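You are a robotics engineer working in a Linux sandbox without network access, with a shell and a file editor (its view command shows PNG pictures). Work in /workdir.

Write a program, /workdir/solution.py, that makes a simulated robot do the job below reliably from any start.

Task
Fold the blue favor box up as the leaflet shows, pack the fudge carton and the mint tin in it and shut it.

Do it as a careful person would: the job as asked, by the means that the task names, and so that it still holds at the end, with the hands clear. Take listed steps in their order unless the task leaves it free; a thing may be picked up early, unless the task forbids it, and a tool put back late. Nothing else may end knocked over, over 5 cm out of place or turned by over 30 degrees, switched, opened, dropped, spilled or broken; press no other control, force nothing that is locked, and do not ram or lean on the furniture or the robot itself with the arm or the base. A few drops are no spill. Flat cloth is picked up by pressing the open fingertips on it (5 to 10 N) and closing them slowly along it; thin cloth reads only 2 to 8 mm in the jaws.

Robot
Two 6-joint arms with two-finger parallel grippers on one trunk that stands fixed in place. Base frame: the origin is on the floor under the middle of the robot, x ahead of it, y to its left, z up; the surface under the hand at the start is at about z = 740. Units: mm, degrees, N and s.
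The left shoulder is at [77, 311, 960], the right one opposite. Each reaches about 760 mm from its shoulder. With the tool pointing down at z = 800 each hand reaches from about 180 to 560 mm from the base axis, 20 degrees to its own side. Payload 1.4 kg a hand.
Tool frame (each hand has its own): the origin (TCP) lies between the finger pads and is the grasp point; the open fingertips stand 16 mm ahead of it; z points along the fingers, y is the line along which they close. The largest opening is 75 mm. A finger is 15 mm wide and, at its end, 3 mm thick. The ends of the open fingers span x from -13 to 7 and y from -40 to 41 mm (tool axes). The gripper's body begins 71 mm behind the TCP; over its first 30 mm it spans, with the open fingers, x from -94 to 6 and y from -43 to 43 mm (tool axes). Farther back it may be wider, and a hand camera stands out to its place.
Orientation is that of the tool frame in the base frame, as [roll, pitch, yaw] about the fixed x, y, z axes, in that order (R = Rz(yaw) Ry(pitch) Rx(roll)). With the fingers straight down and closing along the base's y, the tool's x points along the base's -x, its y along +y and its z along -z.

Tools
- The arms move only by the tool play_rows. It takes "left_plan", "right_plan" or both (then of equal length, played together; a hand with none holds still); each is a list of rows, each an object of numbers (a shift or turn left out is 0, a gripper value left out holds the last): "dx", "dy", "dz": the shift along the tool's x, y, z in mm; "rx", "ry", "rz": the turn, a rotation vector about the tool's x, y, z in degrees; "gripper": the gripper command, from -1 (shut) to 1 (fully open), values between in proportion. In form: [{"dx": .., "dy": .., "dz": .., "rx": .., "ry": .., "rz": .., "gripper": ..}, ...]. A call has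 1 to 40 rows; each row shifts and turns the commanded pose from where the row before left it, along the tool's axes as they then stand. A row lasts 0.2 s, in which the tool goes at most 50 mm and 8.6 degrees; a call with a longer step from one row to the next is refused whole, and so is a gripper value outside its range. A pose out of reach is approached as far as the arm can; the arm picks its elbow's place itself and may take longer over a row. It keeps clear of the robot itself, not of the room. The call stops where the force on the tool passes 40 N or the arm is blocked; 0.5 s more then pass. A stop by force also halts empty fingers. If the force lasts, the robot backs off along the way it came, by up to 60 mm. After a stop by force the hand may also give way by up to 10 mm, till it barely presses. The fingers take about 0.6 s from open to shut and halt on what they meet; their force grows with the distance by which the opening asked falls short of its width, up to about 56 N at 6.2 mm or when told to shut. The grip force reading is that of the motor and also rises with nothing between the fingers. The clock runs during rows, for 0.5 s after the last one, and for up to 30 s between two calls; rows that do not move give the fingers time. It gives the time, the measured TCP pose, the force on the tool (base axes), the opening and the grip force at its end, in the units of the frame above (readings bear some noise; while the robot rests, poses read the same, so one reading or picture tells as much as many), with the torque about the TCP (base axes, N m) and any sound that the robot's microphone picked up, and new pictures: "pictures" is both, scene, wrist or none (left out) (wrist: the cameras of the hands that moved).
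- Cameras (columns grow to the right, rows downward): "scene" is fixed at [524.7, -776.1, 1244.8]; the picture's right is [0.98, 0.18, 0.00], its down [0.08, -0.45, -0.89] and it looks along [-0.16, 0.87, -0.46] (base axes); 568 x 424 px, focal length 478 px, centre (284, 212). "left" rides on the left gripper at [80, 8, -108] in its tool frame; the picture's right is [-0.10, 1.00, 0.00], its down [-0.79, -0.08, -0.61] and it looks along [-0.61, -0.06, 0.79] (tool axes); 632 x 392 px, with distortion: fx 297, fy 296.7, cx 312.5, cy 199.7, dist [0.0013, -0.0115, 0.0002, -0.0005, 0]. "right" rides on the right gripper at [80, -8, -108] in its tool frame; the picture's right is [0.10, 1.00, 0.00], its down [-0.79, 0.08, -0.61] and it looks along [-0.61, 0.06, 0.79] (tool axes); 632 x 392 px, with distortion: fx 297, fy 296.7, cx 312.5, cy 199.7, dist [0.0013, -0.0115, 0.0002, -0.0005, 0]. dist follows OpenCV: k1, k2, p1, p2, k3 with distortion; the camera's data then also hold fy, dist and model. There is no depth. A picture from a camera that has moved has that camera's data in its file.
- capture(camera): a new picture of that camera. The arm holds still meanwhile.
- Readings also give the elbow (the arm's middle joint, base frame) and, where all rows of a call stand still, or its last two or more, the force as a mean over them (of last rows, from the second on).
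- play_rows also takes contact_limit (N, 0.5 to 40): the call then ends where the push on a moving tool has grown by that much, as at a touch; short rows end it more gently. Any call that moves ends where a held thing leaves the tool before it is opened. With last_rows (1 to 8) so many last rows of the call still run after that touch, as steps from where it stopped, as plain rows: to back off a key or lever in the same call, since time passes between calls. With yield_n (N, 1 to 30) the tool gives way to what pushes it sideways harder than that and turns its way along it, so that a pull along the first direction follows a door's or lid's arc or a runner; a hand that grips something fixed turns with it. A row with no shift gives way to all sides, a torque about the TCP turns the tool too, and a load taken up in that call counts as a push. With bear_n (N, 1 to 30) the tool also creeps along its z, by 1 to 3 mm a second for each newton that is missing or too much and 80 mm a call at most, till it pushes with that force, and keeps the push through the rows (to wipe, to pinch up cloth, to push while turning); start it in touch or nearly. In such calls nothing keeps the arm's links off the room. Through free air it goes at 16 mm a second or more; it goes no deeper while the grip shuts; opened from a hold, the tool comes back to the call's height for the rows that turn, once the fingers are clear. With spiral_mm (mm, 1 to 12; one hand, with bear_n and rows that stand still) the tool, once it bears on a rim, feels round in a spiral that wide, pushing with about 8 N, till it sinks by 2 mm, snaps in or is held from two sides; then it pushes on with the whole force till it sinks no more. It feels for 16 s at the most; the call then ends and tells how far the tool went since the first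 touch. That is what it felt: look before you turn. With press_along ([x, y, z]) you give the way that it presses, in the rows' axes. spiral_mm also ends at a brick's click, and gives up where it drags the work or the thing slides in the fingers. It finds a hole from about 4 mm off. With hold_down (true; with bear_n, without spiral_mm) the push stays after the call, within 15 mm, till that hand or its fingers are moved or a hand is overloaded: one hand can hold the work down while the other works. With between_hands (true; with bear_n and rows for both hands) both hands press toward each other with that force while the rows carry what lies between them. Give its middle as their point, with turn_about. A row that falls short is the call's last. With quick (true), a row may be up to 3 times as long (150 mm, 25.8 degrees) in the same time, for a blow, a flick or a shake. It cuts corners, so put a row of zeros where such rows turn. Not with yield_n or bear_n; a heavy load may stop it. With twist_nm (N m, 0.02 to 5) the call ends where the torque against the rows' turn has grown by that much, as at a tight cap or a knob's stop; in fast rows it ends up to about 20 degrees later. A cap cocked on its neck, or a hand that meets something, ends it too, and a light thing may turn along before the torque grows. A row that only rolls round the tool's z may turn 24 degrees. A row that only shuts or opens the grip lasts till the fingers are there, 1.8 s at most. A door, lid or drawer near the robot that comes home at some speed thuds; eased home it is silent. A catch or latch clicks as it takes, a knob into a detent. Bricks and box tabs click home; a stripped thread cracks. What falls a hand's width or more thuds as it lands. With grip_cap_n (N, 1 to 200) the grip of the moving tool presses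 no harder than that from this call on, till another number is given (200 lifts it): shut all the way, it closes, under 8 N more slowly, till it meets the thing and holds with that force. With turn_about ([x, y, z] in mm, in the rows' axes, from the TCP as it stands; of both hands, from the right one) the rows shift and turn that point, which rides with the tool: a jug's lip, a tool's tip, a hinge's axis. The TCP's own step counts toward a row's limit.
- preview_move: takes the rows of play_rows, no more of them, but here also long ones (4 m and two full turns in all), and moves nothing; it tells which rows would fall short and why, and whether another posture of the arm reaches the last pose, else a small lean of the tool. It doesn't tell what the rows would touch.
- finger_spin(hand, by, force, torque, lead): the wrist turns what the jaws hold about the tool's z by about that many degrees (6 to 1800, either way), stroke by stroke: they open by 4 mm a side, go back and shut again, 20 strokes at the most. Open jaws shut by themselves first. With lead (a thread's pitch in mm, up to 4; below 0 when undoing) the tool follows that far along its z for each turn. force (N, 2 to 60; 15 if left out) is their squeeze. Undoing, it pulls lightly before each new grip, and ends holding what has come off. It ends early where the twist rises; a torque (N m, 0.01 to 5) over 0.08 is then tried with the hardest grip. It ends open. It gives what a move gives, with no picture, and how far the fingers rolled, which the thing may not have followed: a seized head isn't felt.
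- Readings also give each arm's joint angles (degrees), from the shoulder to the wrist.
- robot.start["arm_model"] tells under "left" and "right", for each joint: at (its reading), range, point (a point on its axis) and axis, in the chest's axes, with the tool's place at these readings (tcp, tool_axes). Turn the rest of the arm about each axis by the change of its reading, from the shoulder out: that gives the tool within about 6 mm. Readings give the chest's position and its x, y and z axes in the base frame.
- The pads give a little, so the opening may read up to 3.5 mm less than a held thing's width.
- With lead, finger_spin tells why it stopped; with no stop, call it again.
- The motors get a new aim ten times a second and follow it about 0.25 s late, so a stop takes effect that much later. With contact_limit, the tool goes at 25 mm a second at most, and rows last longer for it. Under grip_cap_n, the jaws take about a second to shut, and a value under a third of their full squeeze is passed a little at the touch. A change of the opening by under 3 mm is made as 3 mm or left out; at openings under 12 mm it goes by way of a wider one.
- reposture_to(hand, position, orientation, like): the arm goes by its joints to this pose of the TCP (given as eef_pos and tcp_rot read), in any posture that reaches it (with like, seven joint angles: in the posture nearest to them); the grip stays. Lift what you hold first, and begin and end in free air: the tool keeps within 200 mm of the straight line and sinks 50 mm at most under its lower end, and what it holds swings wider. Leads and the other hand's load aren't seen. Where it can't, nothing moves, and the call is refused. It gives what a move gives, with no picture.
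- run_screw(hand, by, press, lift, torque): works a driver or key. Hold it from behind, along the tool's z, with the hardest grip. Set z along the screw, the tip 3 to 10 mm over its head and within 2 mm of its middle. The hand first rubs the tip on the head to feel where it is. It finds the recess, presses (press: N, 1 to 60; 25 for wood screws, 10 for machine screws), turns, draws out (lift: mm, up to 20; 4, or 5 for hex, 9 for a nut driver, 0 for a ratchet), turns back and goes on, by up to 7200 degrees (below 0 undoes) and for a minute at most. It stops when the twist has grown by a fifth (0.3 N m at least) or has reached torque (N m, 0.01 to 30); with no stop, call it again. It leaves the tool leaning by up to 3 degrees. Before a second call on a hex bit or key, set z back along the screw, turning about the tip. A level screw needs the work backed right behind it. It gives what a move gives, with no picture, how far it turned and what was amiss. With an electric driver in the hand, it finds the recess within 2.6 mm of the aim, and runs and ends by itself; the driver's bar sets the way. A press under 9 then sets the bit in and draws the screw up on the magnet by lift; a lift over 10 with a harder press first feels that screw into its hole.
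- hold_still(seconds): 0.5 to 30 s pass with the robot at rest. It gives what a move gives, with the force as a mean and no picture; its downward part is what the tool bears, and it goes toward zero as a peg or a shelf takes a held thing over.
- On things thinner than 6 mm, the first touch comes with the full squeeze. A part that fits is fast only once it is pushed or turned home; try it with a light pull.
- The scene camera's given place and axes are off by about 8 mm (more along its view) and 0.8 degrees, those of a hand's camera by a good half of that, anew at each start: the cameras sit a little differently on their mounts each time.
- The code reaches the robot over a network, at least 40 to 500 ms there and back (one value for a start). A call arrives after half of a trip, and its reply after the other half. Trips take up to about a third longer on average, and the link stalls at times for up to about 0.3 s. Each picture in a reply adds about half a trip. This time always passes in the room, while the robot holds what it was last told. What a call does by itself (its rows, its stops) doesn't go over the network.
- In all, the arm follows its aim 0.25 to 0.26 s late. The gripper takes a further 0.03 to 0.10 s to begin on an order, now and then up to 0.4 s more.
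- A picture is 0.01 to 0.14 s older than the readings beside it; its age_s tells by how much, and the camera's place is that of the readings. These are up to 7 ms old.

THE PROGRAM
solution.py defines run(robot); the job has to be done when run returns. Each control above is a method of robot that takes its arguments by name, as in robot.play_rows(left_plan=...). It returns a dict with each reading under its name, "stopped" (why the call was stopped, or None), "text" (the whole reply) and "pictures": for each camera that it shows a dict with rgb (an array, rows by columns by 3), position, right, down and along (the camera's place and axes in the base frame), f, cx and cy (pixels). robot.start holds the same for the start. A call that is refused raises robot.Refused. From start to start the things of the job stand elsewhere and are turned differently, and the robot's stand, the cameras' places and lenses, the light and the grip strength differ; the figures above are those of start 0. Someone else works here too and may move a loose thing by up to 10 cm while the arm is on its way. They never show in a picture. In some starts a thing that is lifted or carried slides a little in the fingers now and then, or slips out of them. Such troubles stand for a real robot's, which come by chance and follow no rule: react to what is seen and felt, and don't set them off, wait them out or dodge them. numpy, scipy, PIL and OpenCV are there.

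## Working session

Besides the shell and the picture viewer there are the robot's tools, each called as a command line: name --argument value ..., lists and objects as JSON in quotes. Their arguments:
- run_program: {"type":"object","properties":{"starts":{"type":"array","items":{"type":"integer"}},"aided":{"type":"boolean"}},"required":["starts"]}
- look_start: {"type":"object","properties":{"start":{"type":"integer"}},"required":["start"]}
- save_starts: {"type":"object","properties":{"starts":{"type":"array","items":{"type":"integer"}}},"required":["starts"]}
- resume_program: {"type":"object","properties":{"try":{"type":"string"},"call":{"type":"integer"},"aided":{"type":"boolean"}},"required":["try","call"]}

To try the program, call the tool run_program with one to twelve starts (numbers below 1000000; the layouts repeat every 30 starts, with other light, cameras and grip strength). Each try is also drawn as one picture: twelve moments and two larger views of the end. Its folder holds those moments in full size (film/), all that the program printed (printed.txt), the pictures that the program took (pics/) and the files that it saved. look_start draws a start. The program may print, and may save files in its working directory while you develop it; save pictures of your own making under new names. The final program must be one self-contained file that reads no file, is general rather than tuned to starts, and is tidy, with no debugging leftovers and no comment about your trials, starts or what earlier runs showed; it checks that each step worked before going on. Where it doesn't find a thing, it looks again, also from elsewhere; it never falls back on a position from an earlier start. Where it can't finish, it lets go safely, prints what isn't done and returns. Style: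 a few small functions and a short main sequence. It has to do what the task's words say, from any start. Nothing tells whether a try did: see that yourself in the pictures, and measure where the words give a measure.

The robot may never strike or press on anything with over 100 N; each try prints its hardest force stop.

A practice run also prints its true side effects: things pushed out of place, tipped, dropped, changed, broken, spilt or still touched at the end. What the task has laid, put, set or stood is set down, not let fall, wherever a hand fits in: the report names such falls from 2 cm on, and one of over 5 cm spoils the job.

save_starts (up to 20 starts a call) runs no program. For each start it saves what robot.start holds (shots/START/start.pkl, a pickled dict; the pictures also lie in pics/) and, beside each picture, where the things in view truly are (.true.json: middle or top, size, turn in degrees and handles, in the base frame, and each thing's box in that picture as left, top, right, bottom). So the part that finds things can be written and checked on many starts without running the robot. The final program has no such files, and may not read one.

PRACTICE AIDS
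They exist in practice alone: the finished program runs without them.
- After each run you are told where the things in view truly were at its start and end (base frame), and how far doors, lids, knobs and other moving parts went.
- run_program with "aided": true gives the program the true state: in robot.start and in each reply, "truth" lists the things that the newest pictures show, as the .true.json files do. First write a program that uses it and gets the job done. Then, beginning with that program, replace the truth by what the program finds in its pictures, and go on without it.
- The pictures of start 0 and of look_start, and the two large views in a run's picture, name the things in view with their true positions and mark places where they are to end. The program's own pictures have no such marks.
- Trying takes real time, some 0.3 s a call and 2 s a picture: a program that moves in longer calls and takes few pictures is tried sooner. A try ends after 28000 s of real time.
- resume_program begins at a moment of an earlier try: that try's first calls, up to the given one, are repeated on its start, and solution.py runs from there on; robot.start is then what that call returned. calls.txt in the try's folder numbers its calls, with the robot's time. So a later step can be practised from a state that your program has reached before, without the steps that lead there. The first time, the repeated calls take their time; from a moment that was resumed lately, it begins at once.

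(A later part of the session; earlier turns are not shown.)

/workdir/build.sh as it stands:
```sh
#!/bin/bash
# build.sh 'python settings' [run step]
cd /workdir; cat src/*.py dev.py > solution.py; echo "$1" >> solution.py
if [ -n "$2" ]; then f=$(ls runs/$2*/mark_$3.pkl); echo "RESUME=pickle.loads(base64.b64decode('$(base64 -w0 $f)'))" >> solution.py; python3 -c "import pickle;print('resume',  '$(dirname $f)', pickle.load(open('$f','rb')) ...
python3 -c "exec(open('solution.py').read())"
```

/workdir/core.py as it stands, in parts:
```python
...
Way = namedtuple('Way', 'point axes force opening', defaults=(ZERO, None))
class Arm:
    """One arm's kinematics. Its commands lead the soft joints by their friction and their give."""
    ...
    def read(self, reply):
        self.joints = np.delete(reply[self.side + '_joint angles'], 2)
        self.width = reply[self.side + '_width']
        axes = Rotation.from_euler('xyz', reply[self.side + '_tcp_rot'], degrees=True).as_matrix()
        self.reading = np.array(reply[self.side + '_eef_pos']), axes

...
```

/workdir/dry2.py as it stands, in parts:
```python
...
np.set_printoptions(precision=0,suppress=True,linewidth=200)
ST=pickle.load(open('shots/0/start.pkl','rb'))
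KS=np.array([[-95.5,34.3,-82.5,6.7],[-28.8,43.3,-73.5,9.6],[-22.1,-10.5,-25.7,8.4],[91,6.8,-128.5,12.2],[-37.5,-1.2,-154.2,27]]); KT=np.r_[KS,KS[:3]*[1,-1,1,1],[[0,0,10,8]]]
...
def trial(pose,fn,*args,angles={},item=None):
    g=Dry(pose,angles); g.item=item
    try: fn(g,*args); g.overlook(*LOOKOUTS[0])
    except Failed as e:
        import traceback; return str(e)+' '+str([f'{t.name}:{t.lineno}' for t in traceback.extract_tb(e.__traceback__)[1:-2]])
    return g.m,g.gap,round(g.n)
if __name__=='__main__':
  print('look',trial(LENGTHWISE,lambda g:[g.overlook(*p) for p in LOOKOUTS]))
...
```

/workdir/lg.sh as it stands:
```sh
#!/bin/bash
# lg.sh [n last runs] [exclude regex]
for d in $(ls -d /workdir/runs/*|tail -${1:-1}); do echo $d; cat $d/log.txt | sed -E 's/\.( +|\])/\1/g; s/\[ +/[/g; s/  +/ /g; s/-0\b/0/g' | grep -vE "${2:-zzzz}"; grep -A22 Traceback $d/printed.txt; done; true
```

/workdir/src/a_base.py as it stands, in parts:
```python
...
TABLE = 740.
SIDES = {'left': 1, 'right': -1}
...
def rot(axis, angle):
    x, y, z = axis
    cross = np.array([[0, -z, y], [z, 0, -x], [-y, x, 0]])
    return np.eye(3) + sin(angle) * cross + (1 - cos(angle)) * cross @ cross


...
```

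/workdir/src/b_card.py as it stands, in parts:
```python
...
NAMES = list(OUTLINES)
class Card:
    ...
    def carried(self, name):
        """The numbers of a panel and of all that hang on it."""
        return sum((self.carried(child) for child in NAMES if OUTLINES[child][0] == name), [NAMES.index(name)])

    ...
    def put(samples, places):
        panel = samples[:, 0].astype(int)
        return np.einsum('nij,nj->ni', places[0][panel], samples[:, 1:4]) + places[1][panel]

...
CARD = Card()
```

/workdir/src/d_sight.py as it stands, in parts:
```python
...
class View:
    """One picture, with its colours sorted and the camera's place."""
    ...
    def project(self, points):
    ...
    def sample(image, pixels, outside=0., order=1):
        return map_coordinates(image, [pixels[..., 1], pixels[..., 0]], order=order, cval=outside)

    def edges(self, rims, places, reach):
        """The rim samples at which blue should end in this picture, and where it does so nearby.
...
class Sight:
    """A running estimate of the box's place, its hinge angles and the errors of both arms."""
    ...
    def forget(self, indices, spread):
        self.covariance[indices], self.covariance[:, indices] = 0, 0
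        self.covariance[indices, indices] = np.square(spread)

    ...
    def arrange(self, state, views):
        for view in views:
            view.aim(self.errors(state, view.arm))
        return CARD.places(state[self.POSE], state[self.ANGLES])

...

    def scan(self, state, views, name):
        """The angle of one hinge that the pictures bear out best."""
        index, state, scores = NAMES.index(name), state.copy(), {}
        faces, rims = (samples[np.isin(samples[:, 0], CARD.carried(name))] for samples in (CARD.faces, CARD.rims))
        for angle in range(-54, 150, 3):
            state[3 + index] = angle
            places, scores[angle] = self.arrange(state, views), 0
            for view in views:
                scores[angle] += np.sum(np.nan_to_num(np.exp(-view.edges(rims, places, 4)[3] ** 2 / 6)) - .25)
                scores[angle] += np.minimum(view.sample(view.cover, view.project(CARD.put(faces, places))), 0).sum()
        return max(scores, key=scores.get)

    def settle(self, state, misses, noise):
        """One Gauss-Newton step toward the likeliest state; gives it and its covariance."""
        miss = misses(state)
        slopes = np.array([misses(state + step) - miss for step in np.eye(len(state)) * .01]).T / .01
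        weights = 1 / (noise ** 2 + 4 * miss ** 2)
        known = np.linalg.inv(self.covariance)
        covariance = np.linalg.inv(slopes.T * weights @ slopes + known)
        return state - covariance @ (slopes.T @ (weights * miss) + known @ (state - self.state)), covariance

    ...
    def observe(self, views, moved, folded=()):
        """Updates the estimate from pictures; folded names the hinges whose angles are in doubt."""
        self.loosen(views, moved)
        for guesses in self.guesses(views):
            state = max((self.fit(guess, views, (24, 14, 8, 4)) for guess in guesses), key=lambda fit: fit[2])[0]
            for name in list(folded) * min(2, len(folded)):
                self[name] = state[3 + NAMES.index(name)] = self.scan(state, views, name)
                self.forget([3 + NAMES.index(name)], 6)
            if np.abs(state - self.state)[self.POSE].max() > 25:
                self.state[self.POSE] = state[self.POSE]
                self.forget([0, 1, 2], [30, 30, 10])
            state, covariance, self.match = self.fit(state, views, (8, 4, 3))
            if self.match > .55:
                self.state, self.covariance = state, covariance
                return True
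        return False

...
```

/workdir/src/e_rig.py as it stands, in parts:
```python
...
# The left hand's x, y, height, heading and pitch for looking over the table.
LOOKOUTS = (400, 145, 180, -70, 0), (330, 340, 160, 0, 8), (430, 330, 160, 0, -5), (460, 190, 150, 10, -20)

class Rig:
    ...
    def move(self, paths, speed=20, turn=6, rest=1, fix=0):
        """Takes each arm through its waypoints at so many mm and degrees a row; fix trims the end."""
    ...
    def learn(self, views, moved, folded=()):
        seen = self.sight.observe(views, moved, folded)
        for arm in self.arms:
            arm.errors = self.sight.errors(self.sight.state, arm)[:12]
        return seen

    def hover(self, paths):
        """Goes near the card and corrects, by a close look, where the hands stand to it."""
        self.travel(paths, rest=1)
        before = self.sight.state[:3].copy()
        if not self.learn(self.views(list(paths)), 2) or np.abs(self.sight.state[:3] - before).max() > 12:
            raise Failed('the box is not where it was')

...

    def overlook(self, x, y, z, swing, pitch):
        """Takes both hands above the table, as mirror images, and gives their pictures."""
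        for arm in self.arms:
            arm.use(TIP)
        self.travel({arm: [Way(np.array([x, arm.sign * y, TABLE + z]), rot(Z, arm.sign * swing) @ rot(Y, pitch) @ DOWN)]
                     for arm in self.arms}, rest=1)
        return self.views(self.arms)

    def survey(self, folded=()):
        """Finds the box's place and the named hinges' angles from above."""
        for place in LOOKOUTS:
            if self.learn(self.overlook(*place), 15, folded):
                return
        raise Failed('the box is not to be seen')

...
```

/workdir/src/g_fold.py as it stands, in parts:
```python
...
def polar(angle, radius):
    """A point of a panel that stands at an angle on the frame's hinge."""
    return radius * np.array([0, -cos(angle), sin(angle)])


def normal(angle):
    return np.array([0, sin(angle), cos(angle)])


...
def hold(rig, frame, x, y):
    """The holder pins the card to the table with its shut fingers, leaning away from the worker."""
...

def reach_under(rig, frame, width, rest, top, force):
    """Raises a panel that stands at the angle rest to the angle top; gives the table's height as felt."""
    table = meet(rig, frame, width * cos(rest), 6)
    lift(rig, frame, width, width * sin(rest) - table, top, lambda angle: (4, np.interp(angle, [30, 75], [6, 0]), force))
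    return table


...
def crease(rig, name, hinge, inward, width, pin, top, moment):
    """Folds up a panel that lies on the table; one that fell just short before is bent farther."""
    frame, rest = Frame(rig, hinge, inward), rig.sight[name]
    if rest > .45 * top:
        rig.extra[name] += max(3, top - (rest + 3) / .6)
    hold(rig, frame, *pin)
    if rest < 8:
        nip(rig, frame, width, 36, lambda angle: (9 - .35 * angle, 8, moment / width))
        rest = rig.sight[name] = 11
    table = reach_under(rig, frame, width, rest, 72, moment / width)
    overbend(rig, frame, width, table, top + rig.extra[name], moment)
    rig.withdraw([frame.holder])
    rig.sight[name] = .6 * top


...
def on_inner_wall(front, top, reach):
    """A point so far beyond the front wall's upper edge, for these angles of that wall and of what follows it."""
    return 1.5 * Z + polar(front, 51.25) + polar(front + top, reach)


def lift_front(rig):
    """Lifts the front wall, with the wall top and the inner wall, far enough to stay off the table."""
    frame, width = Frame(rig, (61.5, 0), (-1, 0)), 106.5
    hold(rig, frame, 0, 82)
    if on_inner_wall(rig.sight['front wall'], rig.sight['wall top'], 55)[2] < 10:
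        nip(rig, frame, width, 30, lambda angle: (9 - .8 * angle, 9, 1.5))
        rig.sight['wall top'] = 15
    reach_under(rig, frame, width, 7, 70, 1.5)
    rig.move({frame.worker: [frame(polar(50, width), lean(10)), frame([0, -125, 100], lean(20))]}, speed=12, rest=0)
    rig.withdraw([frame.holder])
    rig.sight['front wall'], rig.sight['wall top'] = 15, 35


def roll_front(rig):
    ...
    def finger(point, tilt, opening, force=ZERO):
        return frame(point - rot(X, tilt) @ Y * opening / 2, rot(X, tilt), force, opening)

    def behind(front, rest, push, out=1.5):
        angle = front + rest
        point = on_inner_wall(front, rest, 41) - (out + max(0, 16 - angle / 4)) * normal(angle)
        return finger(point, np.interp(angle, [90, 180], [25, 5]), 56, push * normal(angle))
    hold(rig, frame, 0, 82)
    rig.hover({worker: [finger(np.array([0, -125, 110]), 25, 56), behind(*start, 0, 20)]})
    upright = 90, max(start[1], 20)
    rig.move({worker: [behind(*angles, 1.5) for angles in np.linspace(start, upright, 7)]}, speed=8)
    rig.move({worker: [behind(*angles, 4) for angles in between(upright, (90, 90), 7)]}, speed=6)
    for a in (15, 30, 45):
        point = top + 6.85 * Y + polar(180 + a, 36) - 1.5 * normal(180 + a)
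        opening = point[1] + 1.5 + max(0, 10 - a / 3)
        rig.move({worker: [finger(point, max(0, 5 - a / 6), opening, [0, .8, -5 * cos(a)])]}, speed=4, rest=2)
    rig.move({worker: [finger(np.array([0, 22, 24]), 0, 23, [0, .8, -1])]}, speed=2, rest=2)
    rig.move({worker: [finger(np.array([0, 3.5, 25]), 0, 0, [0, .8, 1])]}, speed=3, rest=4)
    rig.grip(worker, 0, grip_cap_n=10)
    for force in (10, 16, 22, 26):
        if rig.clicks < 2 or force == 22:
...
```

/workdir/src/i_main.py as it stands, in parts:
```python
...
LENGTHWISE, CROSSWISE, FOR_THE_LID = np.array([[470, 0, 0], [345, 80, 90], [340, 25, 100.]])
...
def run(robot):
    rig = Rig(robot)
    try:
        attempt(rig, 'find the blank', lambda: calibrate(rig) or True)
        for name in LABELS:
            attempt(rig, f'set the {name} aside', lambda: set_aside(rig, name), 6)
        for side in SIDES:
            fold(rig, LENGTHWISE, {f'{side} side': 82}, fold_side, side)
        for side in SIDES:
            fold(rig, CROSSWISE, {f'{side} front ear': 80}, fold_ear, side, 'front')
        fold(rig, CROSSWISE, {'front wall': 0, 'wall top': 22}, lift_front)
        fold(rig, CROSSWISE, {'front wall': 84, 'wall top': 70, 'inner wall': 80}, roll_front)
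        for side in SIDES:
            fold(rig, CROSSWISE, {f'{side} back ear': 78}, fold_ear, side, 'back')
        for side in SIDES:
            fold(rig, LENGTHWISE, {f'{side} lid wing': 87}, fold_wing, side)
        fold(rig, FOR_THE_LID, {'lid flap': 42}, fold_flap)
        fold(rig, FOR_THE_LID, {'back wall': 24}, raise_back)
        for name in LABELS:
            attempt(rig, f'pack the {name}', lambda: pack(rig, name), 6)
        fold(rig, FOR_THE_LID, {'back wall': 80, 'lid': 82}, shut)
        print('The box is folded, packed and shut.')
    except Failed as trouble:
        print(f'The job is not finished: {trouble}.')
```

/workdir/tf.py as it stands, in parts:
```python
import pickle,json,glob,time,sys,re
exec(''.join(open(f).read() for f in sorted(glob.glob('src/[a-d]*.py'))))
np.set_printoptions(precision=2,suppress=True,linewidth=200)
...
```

```bash
cd /workdir; ./lg.sh 1
```

```text
/workdir/runs/074_start22
== 8 fold the front wall and the wall top call 186 t 0
 #188 step lr ok 0.80 [345 85 91] err [-8 3 0] fw=1/0 wt=-1/0 1s
 #190 hold rl ok 0.82 [345 85 90] err [-8 3 -1] 1s
 193 meet:4 l[2 -120 31] d[2 1 1] w75 ls=88 lfe=89 lbe=-13 rs=90 rfe=89 rbe=-34
 #194 meet l ok 0.64 [344 85 90] err [-9 2 -1] 0s
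 195 meet:5 l[-1 -122 -1] d[-1 0 -1] w75
 196 meet:8 l[4 -103 -2] d[4 2 -1] w75
 197 lift:16 l[5 -102 10] d[5 0 0] w75 fw=4 wt=3 iw=2
 198 lift:16 l[5 -99 22] d[5 1 0] w75 fw=6 wt=8 iw=7
 199 lift:16 l[5 -93 34] d[5 2 0] w75 fw=8 wt=13 iw=12
 200 lift:16 l[5 -80 44] d[5 8 0] w75 fw=2 wt=39 iw=15
 202 nip:6 l[1 -131 35] d[1 -5 0] w75 wt=19 iw=2
 203 meet:4 l[2 -120 32] d[2 0 2] w75
 #204 meet l ok 0.59 [344 84 90] err [-9 2 -1] 0s
 205 meet:5 l[-1 -121 -1] d[-1 0 -1] w75
 206 meet:8 l[1 -100 -2] d[1 4 0] w75 fw=0
 207 lift:16 l[2 -92 14] d[2 6 3] w75 wt=33 iw=9
 208 lift:16 l[2 -84 22] d[2 6 1] w75 wt=42 iw=12
 209 lift:16 l[2 -73 29] d[2 6 -1] w75 wt=52 iw=14
 210 lift:16 l[2 -58 36] d[2 11 -2] w75 fw=6 wt=65
 211 lift:16 l[2 -49 40] d[2 4 0] w75 fw=10 wt=71
 212 lift:16 l[2 -41 44] d[2 1 -3] w75 fw=15 wt=79
 213 lift:16 l[2 -31 50] d[2 -1 -1] w75 fw=26 wt=82
 214 lift:16 l[2 -22 56] d[2 -3 1] w75 fw=36 iw=11
 215 lift_front:8 l[2 -126 99] d[2 -1 -1] w75 fw=14 wt=44 iw=4
 216 lift_front:9 r[1 107 111] d[0 -3 1] w0
 #218 step lr ok 0.83 [344 84 90] err [-9 2 0] fw=19/14 wt=27/44 2s
== 9 fold the front wall and the wall top and the inner wall call 218 t 517
 #220 step lr ok 0.82 [344 84 90] err [-9 2 0] fw=19/14 wt=28/44 iw=-2/4 2s
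 #222 hold rl ok 0.69 [344 84 90] err [-9 2 0] fw=19/14 wt=31/44 iw=-2/4 1s
 225 roll_front:13 l[-2 -121 16] d[-2 -1 -1] w56
 #226 roll_front l ok 0.64 [343 84 90] err [-10 2 0] fw=21/14 wt=35/44 iw=-2/4 0s
 227 roll_front:15 l[-2 -5 82] d[-2 5 1] w56
 228 roll_front:16 l[-2 9 45] d[-2 -4 -7] w56
 229 roll_front:20 l[-2 18 37] d[-2 0 -7] w49
 230 roll_front:20 l[-1 21 30] d[-1 2 -6] w40
 231 roll_front:20 l[1 18 22] d[1 2 -6] w34
 232 roll_front:21 l[2 14 21] d[2 4 -3] w24
 233 roll_front:22 l[4 8 25] d[4 5 0] w0
 235 roll_front:26 l[-6 -2 7] d[-6 -5 -13] w0 ls=92 lfe=87 lbe=-15
 236 roll_front:26 l[-8 -3 5] d[-8 -6 -15] w0
 237 roll_front:26 l[-12 -5 1] d[-12 -8 -19] w0 fw=10
 238 roll_front:26 l[-13 -5 0] d[-13 -9 -20] w0
 239 roll_front:27 l[-13 -4 3] d[-13 -8 -15] w0
 241 roll_front:29 l[0 2 119] d[0 -2 -1] w40 r[1 110 120] d[0 -1 0] w0 ls=88 lfe=89
 #243 step lr ok 0.76 [343 85 91] err [-10 2 1] fw=96/10 wt=129/43 iw=-27/3 2s
 #245 hold rl FAIL 0.51 [343 85 91] err [-10 2 1] fw=96/10 wt=129/43 iw=-27/3 3s
 TROUBLE #245 the box is not where it was ['step:1149', 'roll_front:993', 'hold:836']
END call 251 t 596.8 pics 10
```

```bash
cd /workdir; python3 - <<'E'
p='src/d_sight.py'; s=open(p).read()
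a=s.index("    def scan(self"); b=s.index("    def settle")
s=s[:a]+'''    def scan(self, state, views, names):
        """The angles of a chain of hinges that the pictures bear out best."""
        indices, state = [3 + NAMES.index(name) for name in names], state.copy()
        faces, rims = (samples[np.isin(samples[:, 0], CARD.carried(names[0]))] for samples in (CARD.faces, CARD.rims))

        def score(angles, reach):
            state[indices] = angles
            places = self.arrange(state, views)
            return sum(np.sum(np.nan_to_num(np.exp(-2 * (view.edges(rims, places, reach)[3] / reach) ** 2)) - .3)
                       + np.minimum(view.sample(view.cover, view.project(CARD.put(faces, places))), 0).sum() for view in views)
        low = -50 if 'ear' in names[0] else -3
        tried = [state[indices], *self.random.uniform(low, 112, (60 * len(names) ** 2, len(names)))]
        for reach in (9, 6, 4, 3):
            best = sorted(tried, key=lambda angles: -score(angles, reach))[:5]
            tried = best + [angles + self.random.normal(0, reach * .7, len(names)) for angles in best * 5 * len(names)]
        return best[0]

'''+s[b:]
a=s.index("            for name in list(folded)"); b=s.index("            if np.abs(state - self.state)[self.POSE]")
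s=s[:a]+'''            if folded:
                indices = [3 + NAMES.index(name) for name in folded]
                self.state[indices] = state[indices] = self.scan(state, views, list(folded))
                self.forget(indices, 6)
'''+s[b:]
open(p,'w').write(s)
p='src/e_rig.py'; s=open(p).read()
s=s.replace("def overlook(self, x, y, z, swing, pitch):","def overlook(self, x, y, z, swing, pitch, middle=0):")
s=s.replace('"""Takes both hands above the table, as mirror images, and gives their pictures."""','"""Takes both hands above the table, as mirror images about y = middle, and gives their pictures."""')
s=s.replace("[Way(np.array([x, arm.sign * y, TABLE + z]), rot(Z","[Way(np.array([x, middle + arm.sign * y, TABLE + z]),\n                               rot(Z")
s=s.replace('''        for place in LOOKOUTS:
            if self.learn(self.overlook(*place), 15, folded):''','''        faces = CARD.faces[np.isin(CARD.faces[:, 0], CARD.carried([*folded, 'base'][0]))]
        middle = CARD.put(faces, self.sight.arrange(self.sight.state, []))[:, 1].mean().clip(-130, 130)
        for place in (*LOOKOUTS[0], middle), *LOOKOUTS:
            if self.learn(self.overlook(*place), 15, folded):''')
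s=s.replace("LOOKOUTS = (400, 145,","LOOKOUTS = (385, 150,")
open(p,'w').write(s)
p='src/g_fold.py'; s=open(p).read()
a=s.index("    def behind(front, rest"); b=s.index("    for a in (15, 30, 45):")
s=s[:a]+'''    def behind(front, rest, push, out=1.5):
        angle = front + rest
        point = on_inner_wall(front, rest, 38) - (out + max(0, 24 - .3 * angle)) * normal(angle)
        return finger(point, np.interp(angle, [90, 180], [25, 5]), 56, push * normal((front + angle) / 2))
    hold(rig, frame, 0, 82)
    rig.hover({worker: [finger(np.array([0, -125, 110]), 25, 56), behind(*start, 0, 15)]})
    for angles in *np.linspace(start, (50, 70), 5), (70, 72), (88, 72):
        rig.move({worker: [behind(*angles, 2)]}, speed=6, rest=0)
    rig.move({worker: [finger(top + polar(a, 40) - 1.5 * normal(a), 45 - a / 4.5, 56, 4 * normal(a))
                       for a in (170, 180)]}, speed=6)
'''+s[b:]
s=s.replace('''def reach_under(rig, frame, width, rest, top, force):''','''def reach_under(rig, frame, width, rest, top, push, force):''')
s=s.replace("np.interp(angle, [30, 75], [6, 0]), force))","np.interp(angle, [25, 70], [push, 0]), force))")
s=s.replace("reach_under(rig, frame, width, rest, 72, moment / width)","reach_under(rig, frame, width, rest, 72, 6, moment / width)")
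s=s.replace("reach_under(rig, frame, width, 7, 70, 1.5)","reach_under(rig, frame, width, 7, 75, 3, 1.5)")
s=s.replace("rig.sight['front wall'], rig.sight['wall top'] = 15, 35","rig.sight['front wall'], rig.sight['wall top'] = 30, 25")
open(p,'w').write(s)
p='src/i_main.py'; s=open(p).read()
s=s.replace("{'front wall': 0, 'wall top': 22}","{'front wall': 10, 'wall top': 5}"); open(p,'w').write(s)
E
cat > t10.py <<'E'
exec(open('dry2.py').read().split("if __name__")[0])
for m in (-130,130): print(trial(LENGTHWISE,lambda g:g.overlook(*LOOKOUTS[0],m)))
E
python3 t10.py
./build.sh "VERB=2; STOP=9; KEEP=1; TRIES=2; WATCH=('lift','roll_front','lift_front')" 072 8
```

```text
the left hand cannot reach [385.  20. 920.] ['<lambda>:2', 'overlook:105', 'travel:58']
the right hand cannot reach [385. -20. 920.] ['<lambda>:2', 'overlook:105', 'travel:58']
resume runs/072_start22 186
```

resume_program --try "runs/072_start22" --call 186 --aided true

```text
start 22: the program ran to its end; ended at 586 s after 59 calls; force stops 2, the hardest at 40 N; side effects: none; picture: runs/075_start22/film.png
truly, at the start (base frame, mm): blue favor box middle [394.0, -85.0, 741.0], turned 134.0 degrees; fudge carton middle [442.0, 228.0, 749.0], turned 127.0 degrees; blue favor box inside top [393.0, -86.0, 743.0], turned 134.0 degrees; mint tin middle [460.0, -410.0, 749.0], turned 97.0 degrees; blue favor box right side middle [316.0, -5.0, 741.0], turned to -0.0 degrees (shut 90.0, open 0.0); blue favor box right front ear middle [379.0, 56.0, 741.0], turned to -0.0 degrees (shut 90.0, open 0.0); blue favor box right back ear middle [254.0, -65.0, 741.0], turned to 0.0 degrees (shut 90.0, open 0.0); blue favor box lid middle [273.0, -203.0, 741.0], turned to -0.0 degrees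 (shut 90.0, open 0.0); blue favor box back wall middle [331.0, -146.0, 741.0], turned to -0.0 degrees (shut 90.0, open 0.0); blue favor box right lid wing middle [201.0, -133.0, 741.0], turned to 0.0 degrees (shut 90.0, open 0.0); blue favor box front wall middle [457.0, -24.0, 741.0], turned to -0.0 degrees (shut 90.0, open 0.0); blue favor box wall top middle [478.0, -4.0, 741.0], turned to -0.0 degrees (shut 90.0, open 0.0); blue favor box lid flap middle [217.0, -257.0, 741.0], turned to 0.0 degrees (shut 90.0, open 0.0); blue favor box left lid wing middle [340.0, -277.0, 741.0], turned to 0.0 degrees (shut 90.0, open 0.0); blue favor box left back ear middle [410.0, -226.0, 741.0], turned to 0.0 degrees (shut 90.0, open 0.0); blue favor box inner wall middle [498.0, 15.0, 741.0], turned to -0.0 degrees (shut 90.0, open 0.0)
truly, at the end (base frame, mm): blue favor box middle [350.0, 78.0, 741.0], turned -179.0 degrees; fudge carton middle [342.0, 414.0, 749.0], turned 180.0 degrees; blue favor box inside top [350.0, 77.0, 743.0], turned -179.0 degrees; mint tin middle [460.0, -410.0, 749.0], turned 97.0 degrees; blue favor box inner wall middle [348.0, 215.0, 772.0], turned to 1.3 degrees (shut 90.0, open 0.0); blue favor box back wall middle [351.0, -9.0, 741.0], turned to 0.0 degrees (shut 90.0, open 0.0); blue favor box right back ear middle [248.0, -5.0, 767.0], turned to -34.4 degrees (shut 90.0, open 0.0); blue favor box right side middle [263.0, 77.0, 767.0], turned to 89.7 degrees (shut 90.0, open 0.0); blue favor box left back ear middle [445.0, -6.0, 767.0], turned to -13.0 degrees (shut 90.0, open 0.0); blue favor box left side middle [438.0, 79.0, 767.0], turned to 87.7 degrees (shut 90.0, open 0.0); blue favor box wall top middle [349.0, 192.0,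 755.0], turned to 25.2 degrees (shut 90.0, open 0.0); blue favor box right front ear middle [292.0, 136.0, 767.0], turned to 89.0 degrees (shut 90.0, open 0.0); blue favor box lid middle [352.0, -91.0, 742.0], turned to 0.0 degrees (shut 90.0, open 0.0); blue favor box left front ear middle [408.0, 138.0, 768.0], turned to 88.5 degrees (shut 90.0, open 0.0); blue favor box front wall middle [349.0, 165.0, 747.0], turned to 12.4 degrees (shut 90.0, open 0.0); blue favor box right lid wing middle [252.0, -95.0, 742.0], turned to 0.1 degrees (shut 90.0, open 0.0)
truly, parts that move: blue favor box right side turns from 90 (shut) to 0 (open) degrees: -0 at the start, -0 to 89.7 on the way, 89.7 at the end; blue favor box right front ear turns from 90 (shut) to 0 (open) degrees: -0 at the start, -0 to 89.2 on the way, 89 at the end; blue favor box right back ear turns from 90 (shut) to 0 (open) degrees: 0 at the start, -34.5 to 0 on the way, -34.4 at the end; blue favor box lid turns from 90 (shut) to 0 (open) degrees: -0 at the start, -0.1 to 0.2 on the way, 0 at the end; blue favor box back wall turns from 90 (shut) to 0 (open) degrees: -0 at the start, -0 to 0.1 on the way, 0 at the end; blue favor box right lid wing turns from 90 (shut) to 0 (open) degrees: 0 at the start, 0 to 0.1 on the way, 0.1 at the end; blue favor box front wall turns from 90 (shut) to 0 (open) degrees: -0 at the start, -0.1 to 53 on the way, 12.4 at the end; blue favor box wall top turns from 90 (shut) to 0 (open) degrees: -0 at the start, -0 to 49.8 on the way, 25.2 at the end
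Trouble while trying to fold the front wall and the wall top and the inner wall: stopped in row 6 (left hand): the force on the tool passed its limit at 40 N (the readings are from after the stop); the commanded pose is now the measured one
Trouble while trying to fold the front wall and the wall top and the inner wall: stopped in row 6 (left hand): the force on the tool passed its limit at 40 N (the readings are from after the stop); the commanded pose is now the measured one
The job is not finished: could not fold the front wall and the wall top and the inner wall.
```

```bash
cd /workdir; ./lg.sh 1
```

```text
/workdir/runs/075_start22
== 8 fold the front wall and the wall top call 186 t 0
 #188 step lr ok 0.80 [345 84 90] err [-8 2 -1] fw=1/0 wt=-3/0 3s
 #190 hold rl ok 0.82 [344 85 90] err [-9 3 -1] 1s
 #194 meet l ok 0.66 [344 86 91] err [-9 3 0] 0s
 197 lift:16 l[5 -101 10] d[5 1 0] w75 fw=4 wt=3 iw=2 ls=88 lfe=89 lbe=-13 rs=90 rfe=89 rbe=-34
 198 lift:16 l[6 -99 22] d[6 1 -1] w75 fw=6 wt=8 iw=7
 199 lift:16 l[5 -94 33] d[5 1 -1] w75 fw=8 wt=13 iw=12
 200 lift:16 l[5 -80 45] d[5 8 1] w75 fw=3 wt=37 iw=15
 #204 meet l ok 0.58 [343 84 90] err [-10 2 -1] 0s
 207 lift:16 l[3 -97 12] d[3 1 2] w75 fw=1 wt=30 iw=4
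 208 lift:16 l[2 -92 22] d[2 2 1] w75 fw=5 wt=33
 209 lift:16 l[3 -86 31] d[3 2 -1] w75 fw=9 wt=36 iw=7
 210 lift:16 l[3 -78 41] d[3 2 -1] w75 fw=13 wt=40 iw=9
 211 lift:16 l[3 -69 48] d[3 1 -2] w75 fw=18 wt=44
 212 lift:16 l[2 -59 56] d[2 1 -1] w75 fw=25 wt=45 iw=10
 213 lift:16 l[3 -49 63] d[3 0 -1] w75 fw=32
 214 lift:16 l[3 -40 69] d[3 -2 1] w75 fw=41 wt=43
 215 lift:16 l[3 -27 77] d[3 0 3] w75 fw=53 wt=39 iw=7
 216 lift_front:8 l[2 -127 99] d[2 -2 -1] w75 fw=22 wt=23 iw=1
 217 lift_front:9 r[2 107 111] d[1 -2 1] w0
 #219 step lr ok 0.77 [343 84 90] err [-10 1 -1] fw=24/22 wt=20/23 2s
== 9 fold the front wall and the wall top and the inner wall call 219 t 520
 #221 step lr ok 0.67 [343 84 90] err [-10 1 -1] fw=-5/22 wt=67/23 iw=23/1 4s
 #223 hold rl ok 0.69 [344 85 90] err [-9 2 -1] fw=-7/22 wt=55/23 iw=12/1 3s
 ! stop stopped in row 6 (left hand): the force on the tool passed its limit at 40 N (the readings are from after the stop); the commanded pose is now the measured one
 TROUBLE #226 stopped in row 6 (left hand): the force on the tool passed its limit at 40 N (the readings are from after the stop); the commanded pose is now the measured one ['step:1159', 'roll_front:1003', 'hover:588', 'travel:564', '_move:1223', 'move:559']
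 #234 step lr ok 0.73 [343 82 90] err [-9 2 -1] fw=12/10 wt=10/24 iw=11/0 4s
 #236 hold rl ok 0.82 [343 82 90] err [-9 2 -1] wt=11/24 iw=12/0 1s
 ! stop stopped in row 6 (left hand): the force on the tool passed its limit at 40 N (the readings are from after the stop); the commanded pose is now the measured one
 TROUBLE #239 stopped in row 6 (left hand): the force on the tool passed its limit at 40 N (the readings are from after the stop); the commanded pose is now the measured one ['step:1159', 'roll_front:1003', 'hover:588', 'travel:564', '_move:1223', 'move:559']
END call 245 t 585.5 pics 9
```

```bash
cd /workdir; cat > tr.py <<'E'
import pickle,json,glob,time,sys,re,types
exec(''.join(open(f).read() for f in sorted(glob.glob('src/[a-d]*.py'))))
np.set_printoptions(precision=1,suppress=True,linewidth=200)
ST=pickle.load(open('shots/0/start.pkl','rb')); ARMS={s:Arm(ST,s) for s in SIDES}
def load(run):
    return pickle.load(open(glob.glob(f'runs/{run}*/rec.pkl')[0],'rb'))
def setup(e):
    S=Sight(); S.state,S.covariance=e['state'].copy(),e['cov'].copy(); V=[]
    for lens,side,j,m in e['views']:
        v=View(lens,ARMS[side]); v.joints,v.mount=j,m; V.append(v)
    return S,V
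def truestate(S,e):
    x=S.state.copy()
    for i,n in enumerate(NAMES):
        if n in e['truth'] and 'now' in e['truth'][n]: x[3+i]=e['truth'][n]['now']
    return x
def draw(S,state,v,reach=4,sc=1.1):
    pl=S.arrange(state,[v]); r,p,o,off=v.edges(CARD.rims,pl,reach)
    im=cv2.resize(v.lens['rgb'][...,::-1].copy(),None,fx=sc,fy=sc,interpolation=cv2.INTER_CUBIC)
    for q,f in zip(p,off): cv2.circle(im,tuple(((q+.5)*sc).astype(int)),2,(0,0,255) if np.isnan(f) else (0,255,0) if abs(f)<1.5 else (0,255,255),-1)
    return im
def show(run,calls):
    rows=[]
    for e in load(run):
        if e['call'] in calls:
            S,V=setup(e); S.state=truestate(S,e); S.observe(V,e['moved']); x=truestate(S,e); rows+=[draw(S,x,v) for v in V]
    rows+=[rows[0]*0]*(len(rows)%2); cv2.imwrite('v/a.png',np.vstack([np.hstack(rows[k:k+2]) for k in range(0,len(rows),2)]))
if __name__=='__main__': show(sys.argv[1],eval(sys.argv[2]))
E
python3 tr.py 075 "[221,223]"
```

```text
(no output)
```

View /workdir/v/a.png

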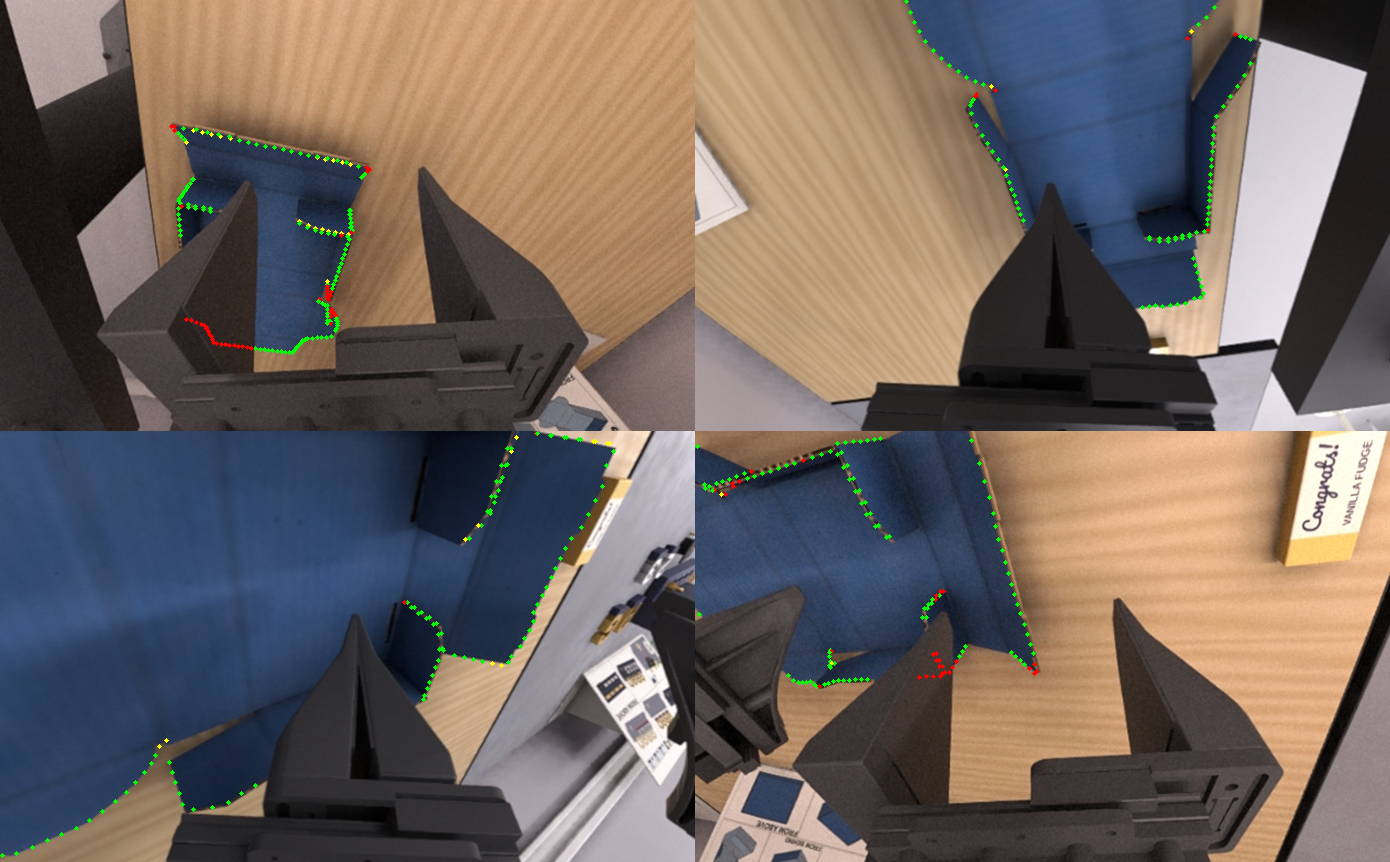

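```bash
cd /workdir && ls && wc -l src/*.py && cat src/a_base.py src/b_card.py
```

```text
body.py
build.sh
cal0.py
cal1.py
core.py
cov.py
d1.py
d2.py
d3.py
d4.py
d5.py
dev.py
dev0.py
dry.py
dry2.py
fit0.py
kc.py
kin.py
lg.sh
lib0.py
lib1.py
lib2.py
mk.sh
mont.py
pics
runs
shots
solution.py
src
start0
steps.py
t.py
t10.py
t2.py
t3.py
t4.py
t5.py
t6.py
t7.py
t8.py
t9.py
tf.py
tf2.py
tr.py
v
   65 src/a_base.py
   90 src/b_card.py
  130 src/c_arm.py
  221 src/d_sight.py
  134 src/e_rig.py
  184 src/f_prep.py
  197 src/g_fold.py
  110 src/h_shut.py
   55 src/i_main.py
 1186 total
"""Folds the blue favor box, packs the fudge carton and the mint tin in it and shuts it.

Units are mm, degrees and N. The card is followed with the hand cameras, whose pictures also
calibrate the arms. Folded card springs back, so each crease is bent well past its angle and held.
"""
import re
from collections import Counter, namedtuple
from contextlib import suppress

import cv2
import numpy as np
from scipy.ndimage import binary_fill_holes, map_coordinates
from scipy.spatial.transform import Rotation

X, Y, Z = np.eye(3)
ZERO = np.zeros(3)
DOWN = np.diag([-1., 1, -1])  # the tool's axes with the fingers straight down
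TIP = np.array([0, 0, 16.])  # between the fingertips, in tool axes
TABLE = 740.
SIDES = {'left': 1, 'right': -1}


class Failed(Exception):
    """A step did not go as it should."""


# ---------------------------------------------------------------- geometry

def cos(angle):
    return np.cos(np.radians(angle))


def sin(angle):
    return np.sin(np.radians(angle))


def wrap(angle, period=360):
    return (angle + period / 2) % period - period / 2


def heading(vector):
    return np.degrees(np.arctan2(vector[1], vector[0]))


def unit(vectors):
    return vectors / (np.linalg.norm(vectors, axis=-1, keepdims=True) + 1e-12)


def rot(axis, angle):
    x, y, z = axis
    cross = np.array([[0, -z, y], [z, 0, -x], [-y, x, 0]])
    return np.eye(3) + sin(angle) * cross + (1 - cos(angle)) * cross @ cross


def turned(vector):
    return rot(unit(vector), np.linalg.norm(vector))


def rotvec(matrix):
    return Rotation.from_matrix(matrix).as_rotvec(degrees=True)


def between(start, end, count):
    return np.linspace(start, end, count + 1)[1:]


# ---------------------------------------------------------------- the card

def across(u0, u1, v0, v1=None):
    return [(u0, -v0), (u1, -(v1 or v0)), (u1, v1 or v0), (u0, v0)]


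# Each panel's parent and outline on the flat blank: u runs from the base's middle toward the front
# wall, v along that wall. The edge from the last corner to the first is the panel's hinge.
OUTLINES = {
    'base': (None, across(-61.5, 61.5, 86.5)),
    'front wall': ('base', across(61.5, 112.75, 86.5)),
    'wall top': ('front wall', across(112.75, 119.6, 83)),
    'inner wall': ('wall top', across(119.6, 168, 82.5)),
    'back wall': ('base', across(-61.5, -112.5, 86)),
    'lid': ('back wall', across(-112.5, -225.6, 82)),
    'lid flap': ('lid', across(-225.6, -270, 79, 66)),
    **{f'{side} {name}': (parent.format(side), [(u, -sign * v) for u, v in corners])
       for side, sign in SIDES.items() for name, parent, corners in (
           ('side', 'base', [(-58, 86.5), (-58, 137.8), (58, 137.8), (58, 86.5)]),
           ('front ear', '{} side', [(58, 88.5), (118, 88.5), (118, 126), (100, 136), (58, 136)]),
           ('back ear', '{} side', [(-58, 88.5), (-116, 88.5), (-116, 126), (-98, 136), (-58, 136)]),
           ('lid wing', 'lid', [(-115, 82), (-126, 100), (-145, 116), (-168, 126.5), (-203, 126.5), (-219, 82)]),
           ('tab', 'inner wall', [(160, 32), (171, 32), (171, 65), (160, 65)]))}}
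NAMES = list(OUTLINES)


class Card:
    """The blank as hinged slabs, 3 mm thick, with sample points on their rims and faces."""

    def __init__(self):
        self.planes = np.tile([0, 0, 1, 1.5], (len(NAMES), 8, 1))
        self.planes[:, 1, 2] = -1
        edges = []
        for i, (_, corners) in enumerate(OUTLINES.values()):
            ends = np.c_[corners, np.zeros(len(corners))]
            for k, (a, b) in enumerate(zip(np.roll(ends, 1, 0), ends), 2):
                out = unit(np.cross(b - a, Z))
                out *= np.sign(out @ (a - ends.mean(0)))
                self.planes[i, k] = *out, out @ a
                edges.append((i, k, a, b, out))
        self.hinges = [(a, np.cross(Z, out)) for _, k, a, _, out in edges if k == 2]
        self.blue, rims = np.ones((len(NAMES), 8), bool), []
        for i, k, a, b, out in edges:
            self.blue[i, k] = self.covers((a + b) / 2 + out).any()  # cut edges show the brown core
            slit = not self.blue[i, k] and self.covers((a + b) / 2 + 4 * out).any()
            count = 0 if slit else int(np.linalg.norm(b - a) / 7)
            rims += [(i, *(a + (b - a) * (j + .5) / count + z * Z), *unit(b - a))
                     for j in range(count) for z in (-1.5, 1.5)]
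        self.rims = np.array(rims)
        self.faces = np.array([(i, u, v, 0.) for u in range(-266, 172, 16) for v in range(-132, 133, 22)
                               for i in np.flatnonzero(self.covers([u, v, 0]))])

    def carried(self, name):
        """The numbers of a panel and of all that hang on it."""
        return sum((self.carried(child) for child in NAMES if OUTLINES[child][0] == name), [NAMES.index(name)])

    def covers(self, point):
        return (self.planes[..., :3] @ point <= self.planes[..., 3]).all(1)

    def places(self, pose, angles):
        """Every panel's turn and shift, for the box's x, y and heading and its hinge angles."""
        turns, shifts = [rot(Z, pose[2])], [np.array([pose[0], pose[1], TABLE + 1.5])]
        for name, (point, axis), angle in list(zip(NAMES, self.hinges, angles))[1:]:
            parent = NAMES.index(OUTLINES[name][0])
            turns.append(turns[parent] @ rot(axis, angle))
            shifts.append(shifts[parent] + (turns[parent] - turns[-1]) @ point)
        return np.array(turns), np.array(shifts)

    @staticmethod
    def put(samples, places):
        panel = samples[:, 0].astype(int)
        return np.einsum('nij,nj->ni', places[0][panel], samples[:, 1:4]) + places[1][panel]

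    def cast(self, eye, rays, places):
        """How far each ray goes to the card, and whether it meets blue there."""
        normals = self.planes[..., :3] @ places[0].transpose(0, 2, 1)
        room = self.planes[..., 3] - np.einsum('pkj,pj->pk', normals, eye - places[1])
        slope = (rays @ normals.reshape(-1, 3).T).reshape(len(rays), *room.shape) + 1e-12
        reach = room / slope
        entries = np.where(slope < 0, reach, 0)
        depth = entries.max(2)
        depth[(depth >= np.where(slope > 0, reach, np.inf).min(2))] = np.inf
        ray, panel = np.arange(len(rays)), depth.argmin(1)
        depth = depth[ray, panel]
        return depth, self.blue[panel, entries[ray, panel].argmax(1)] & np.isfinite(depth)


CARD = Card()
```

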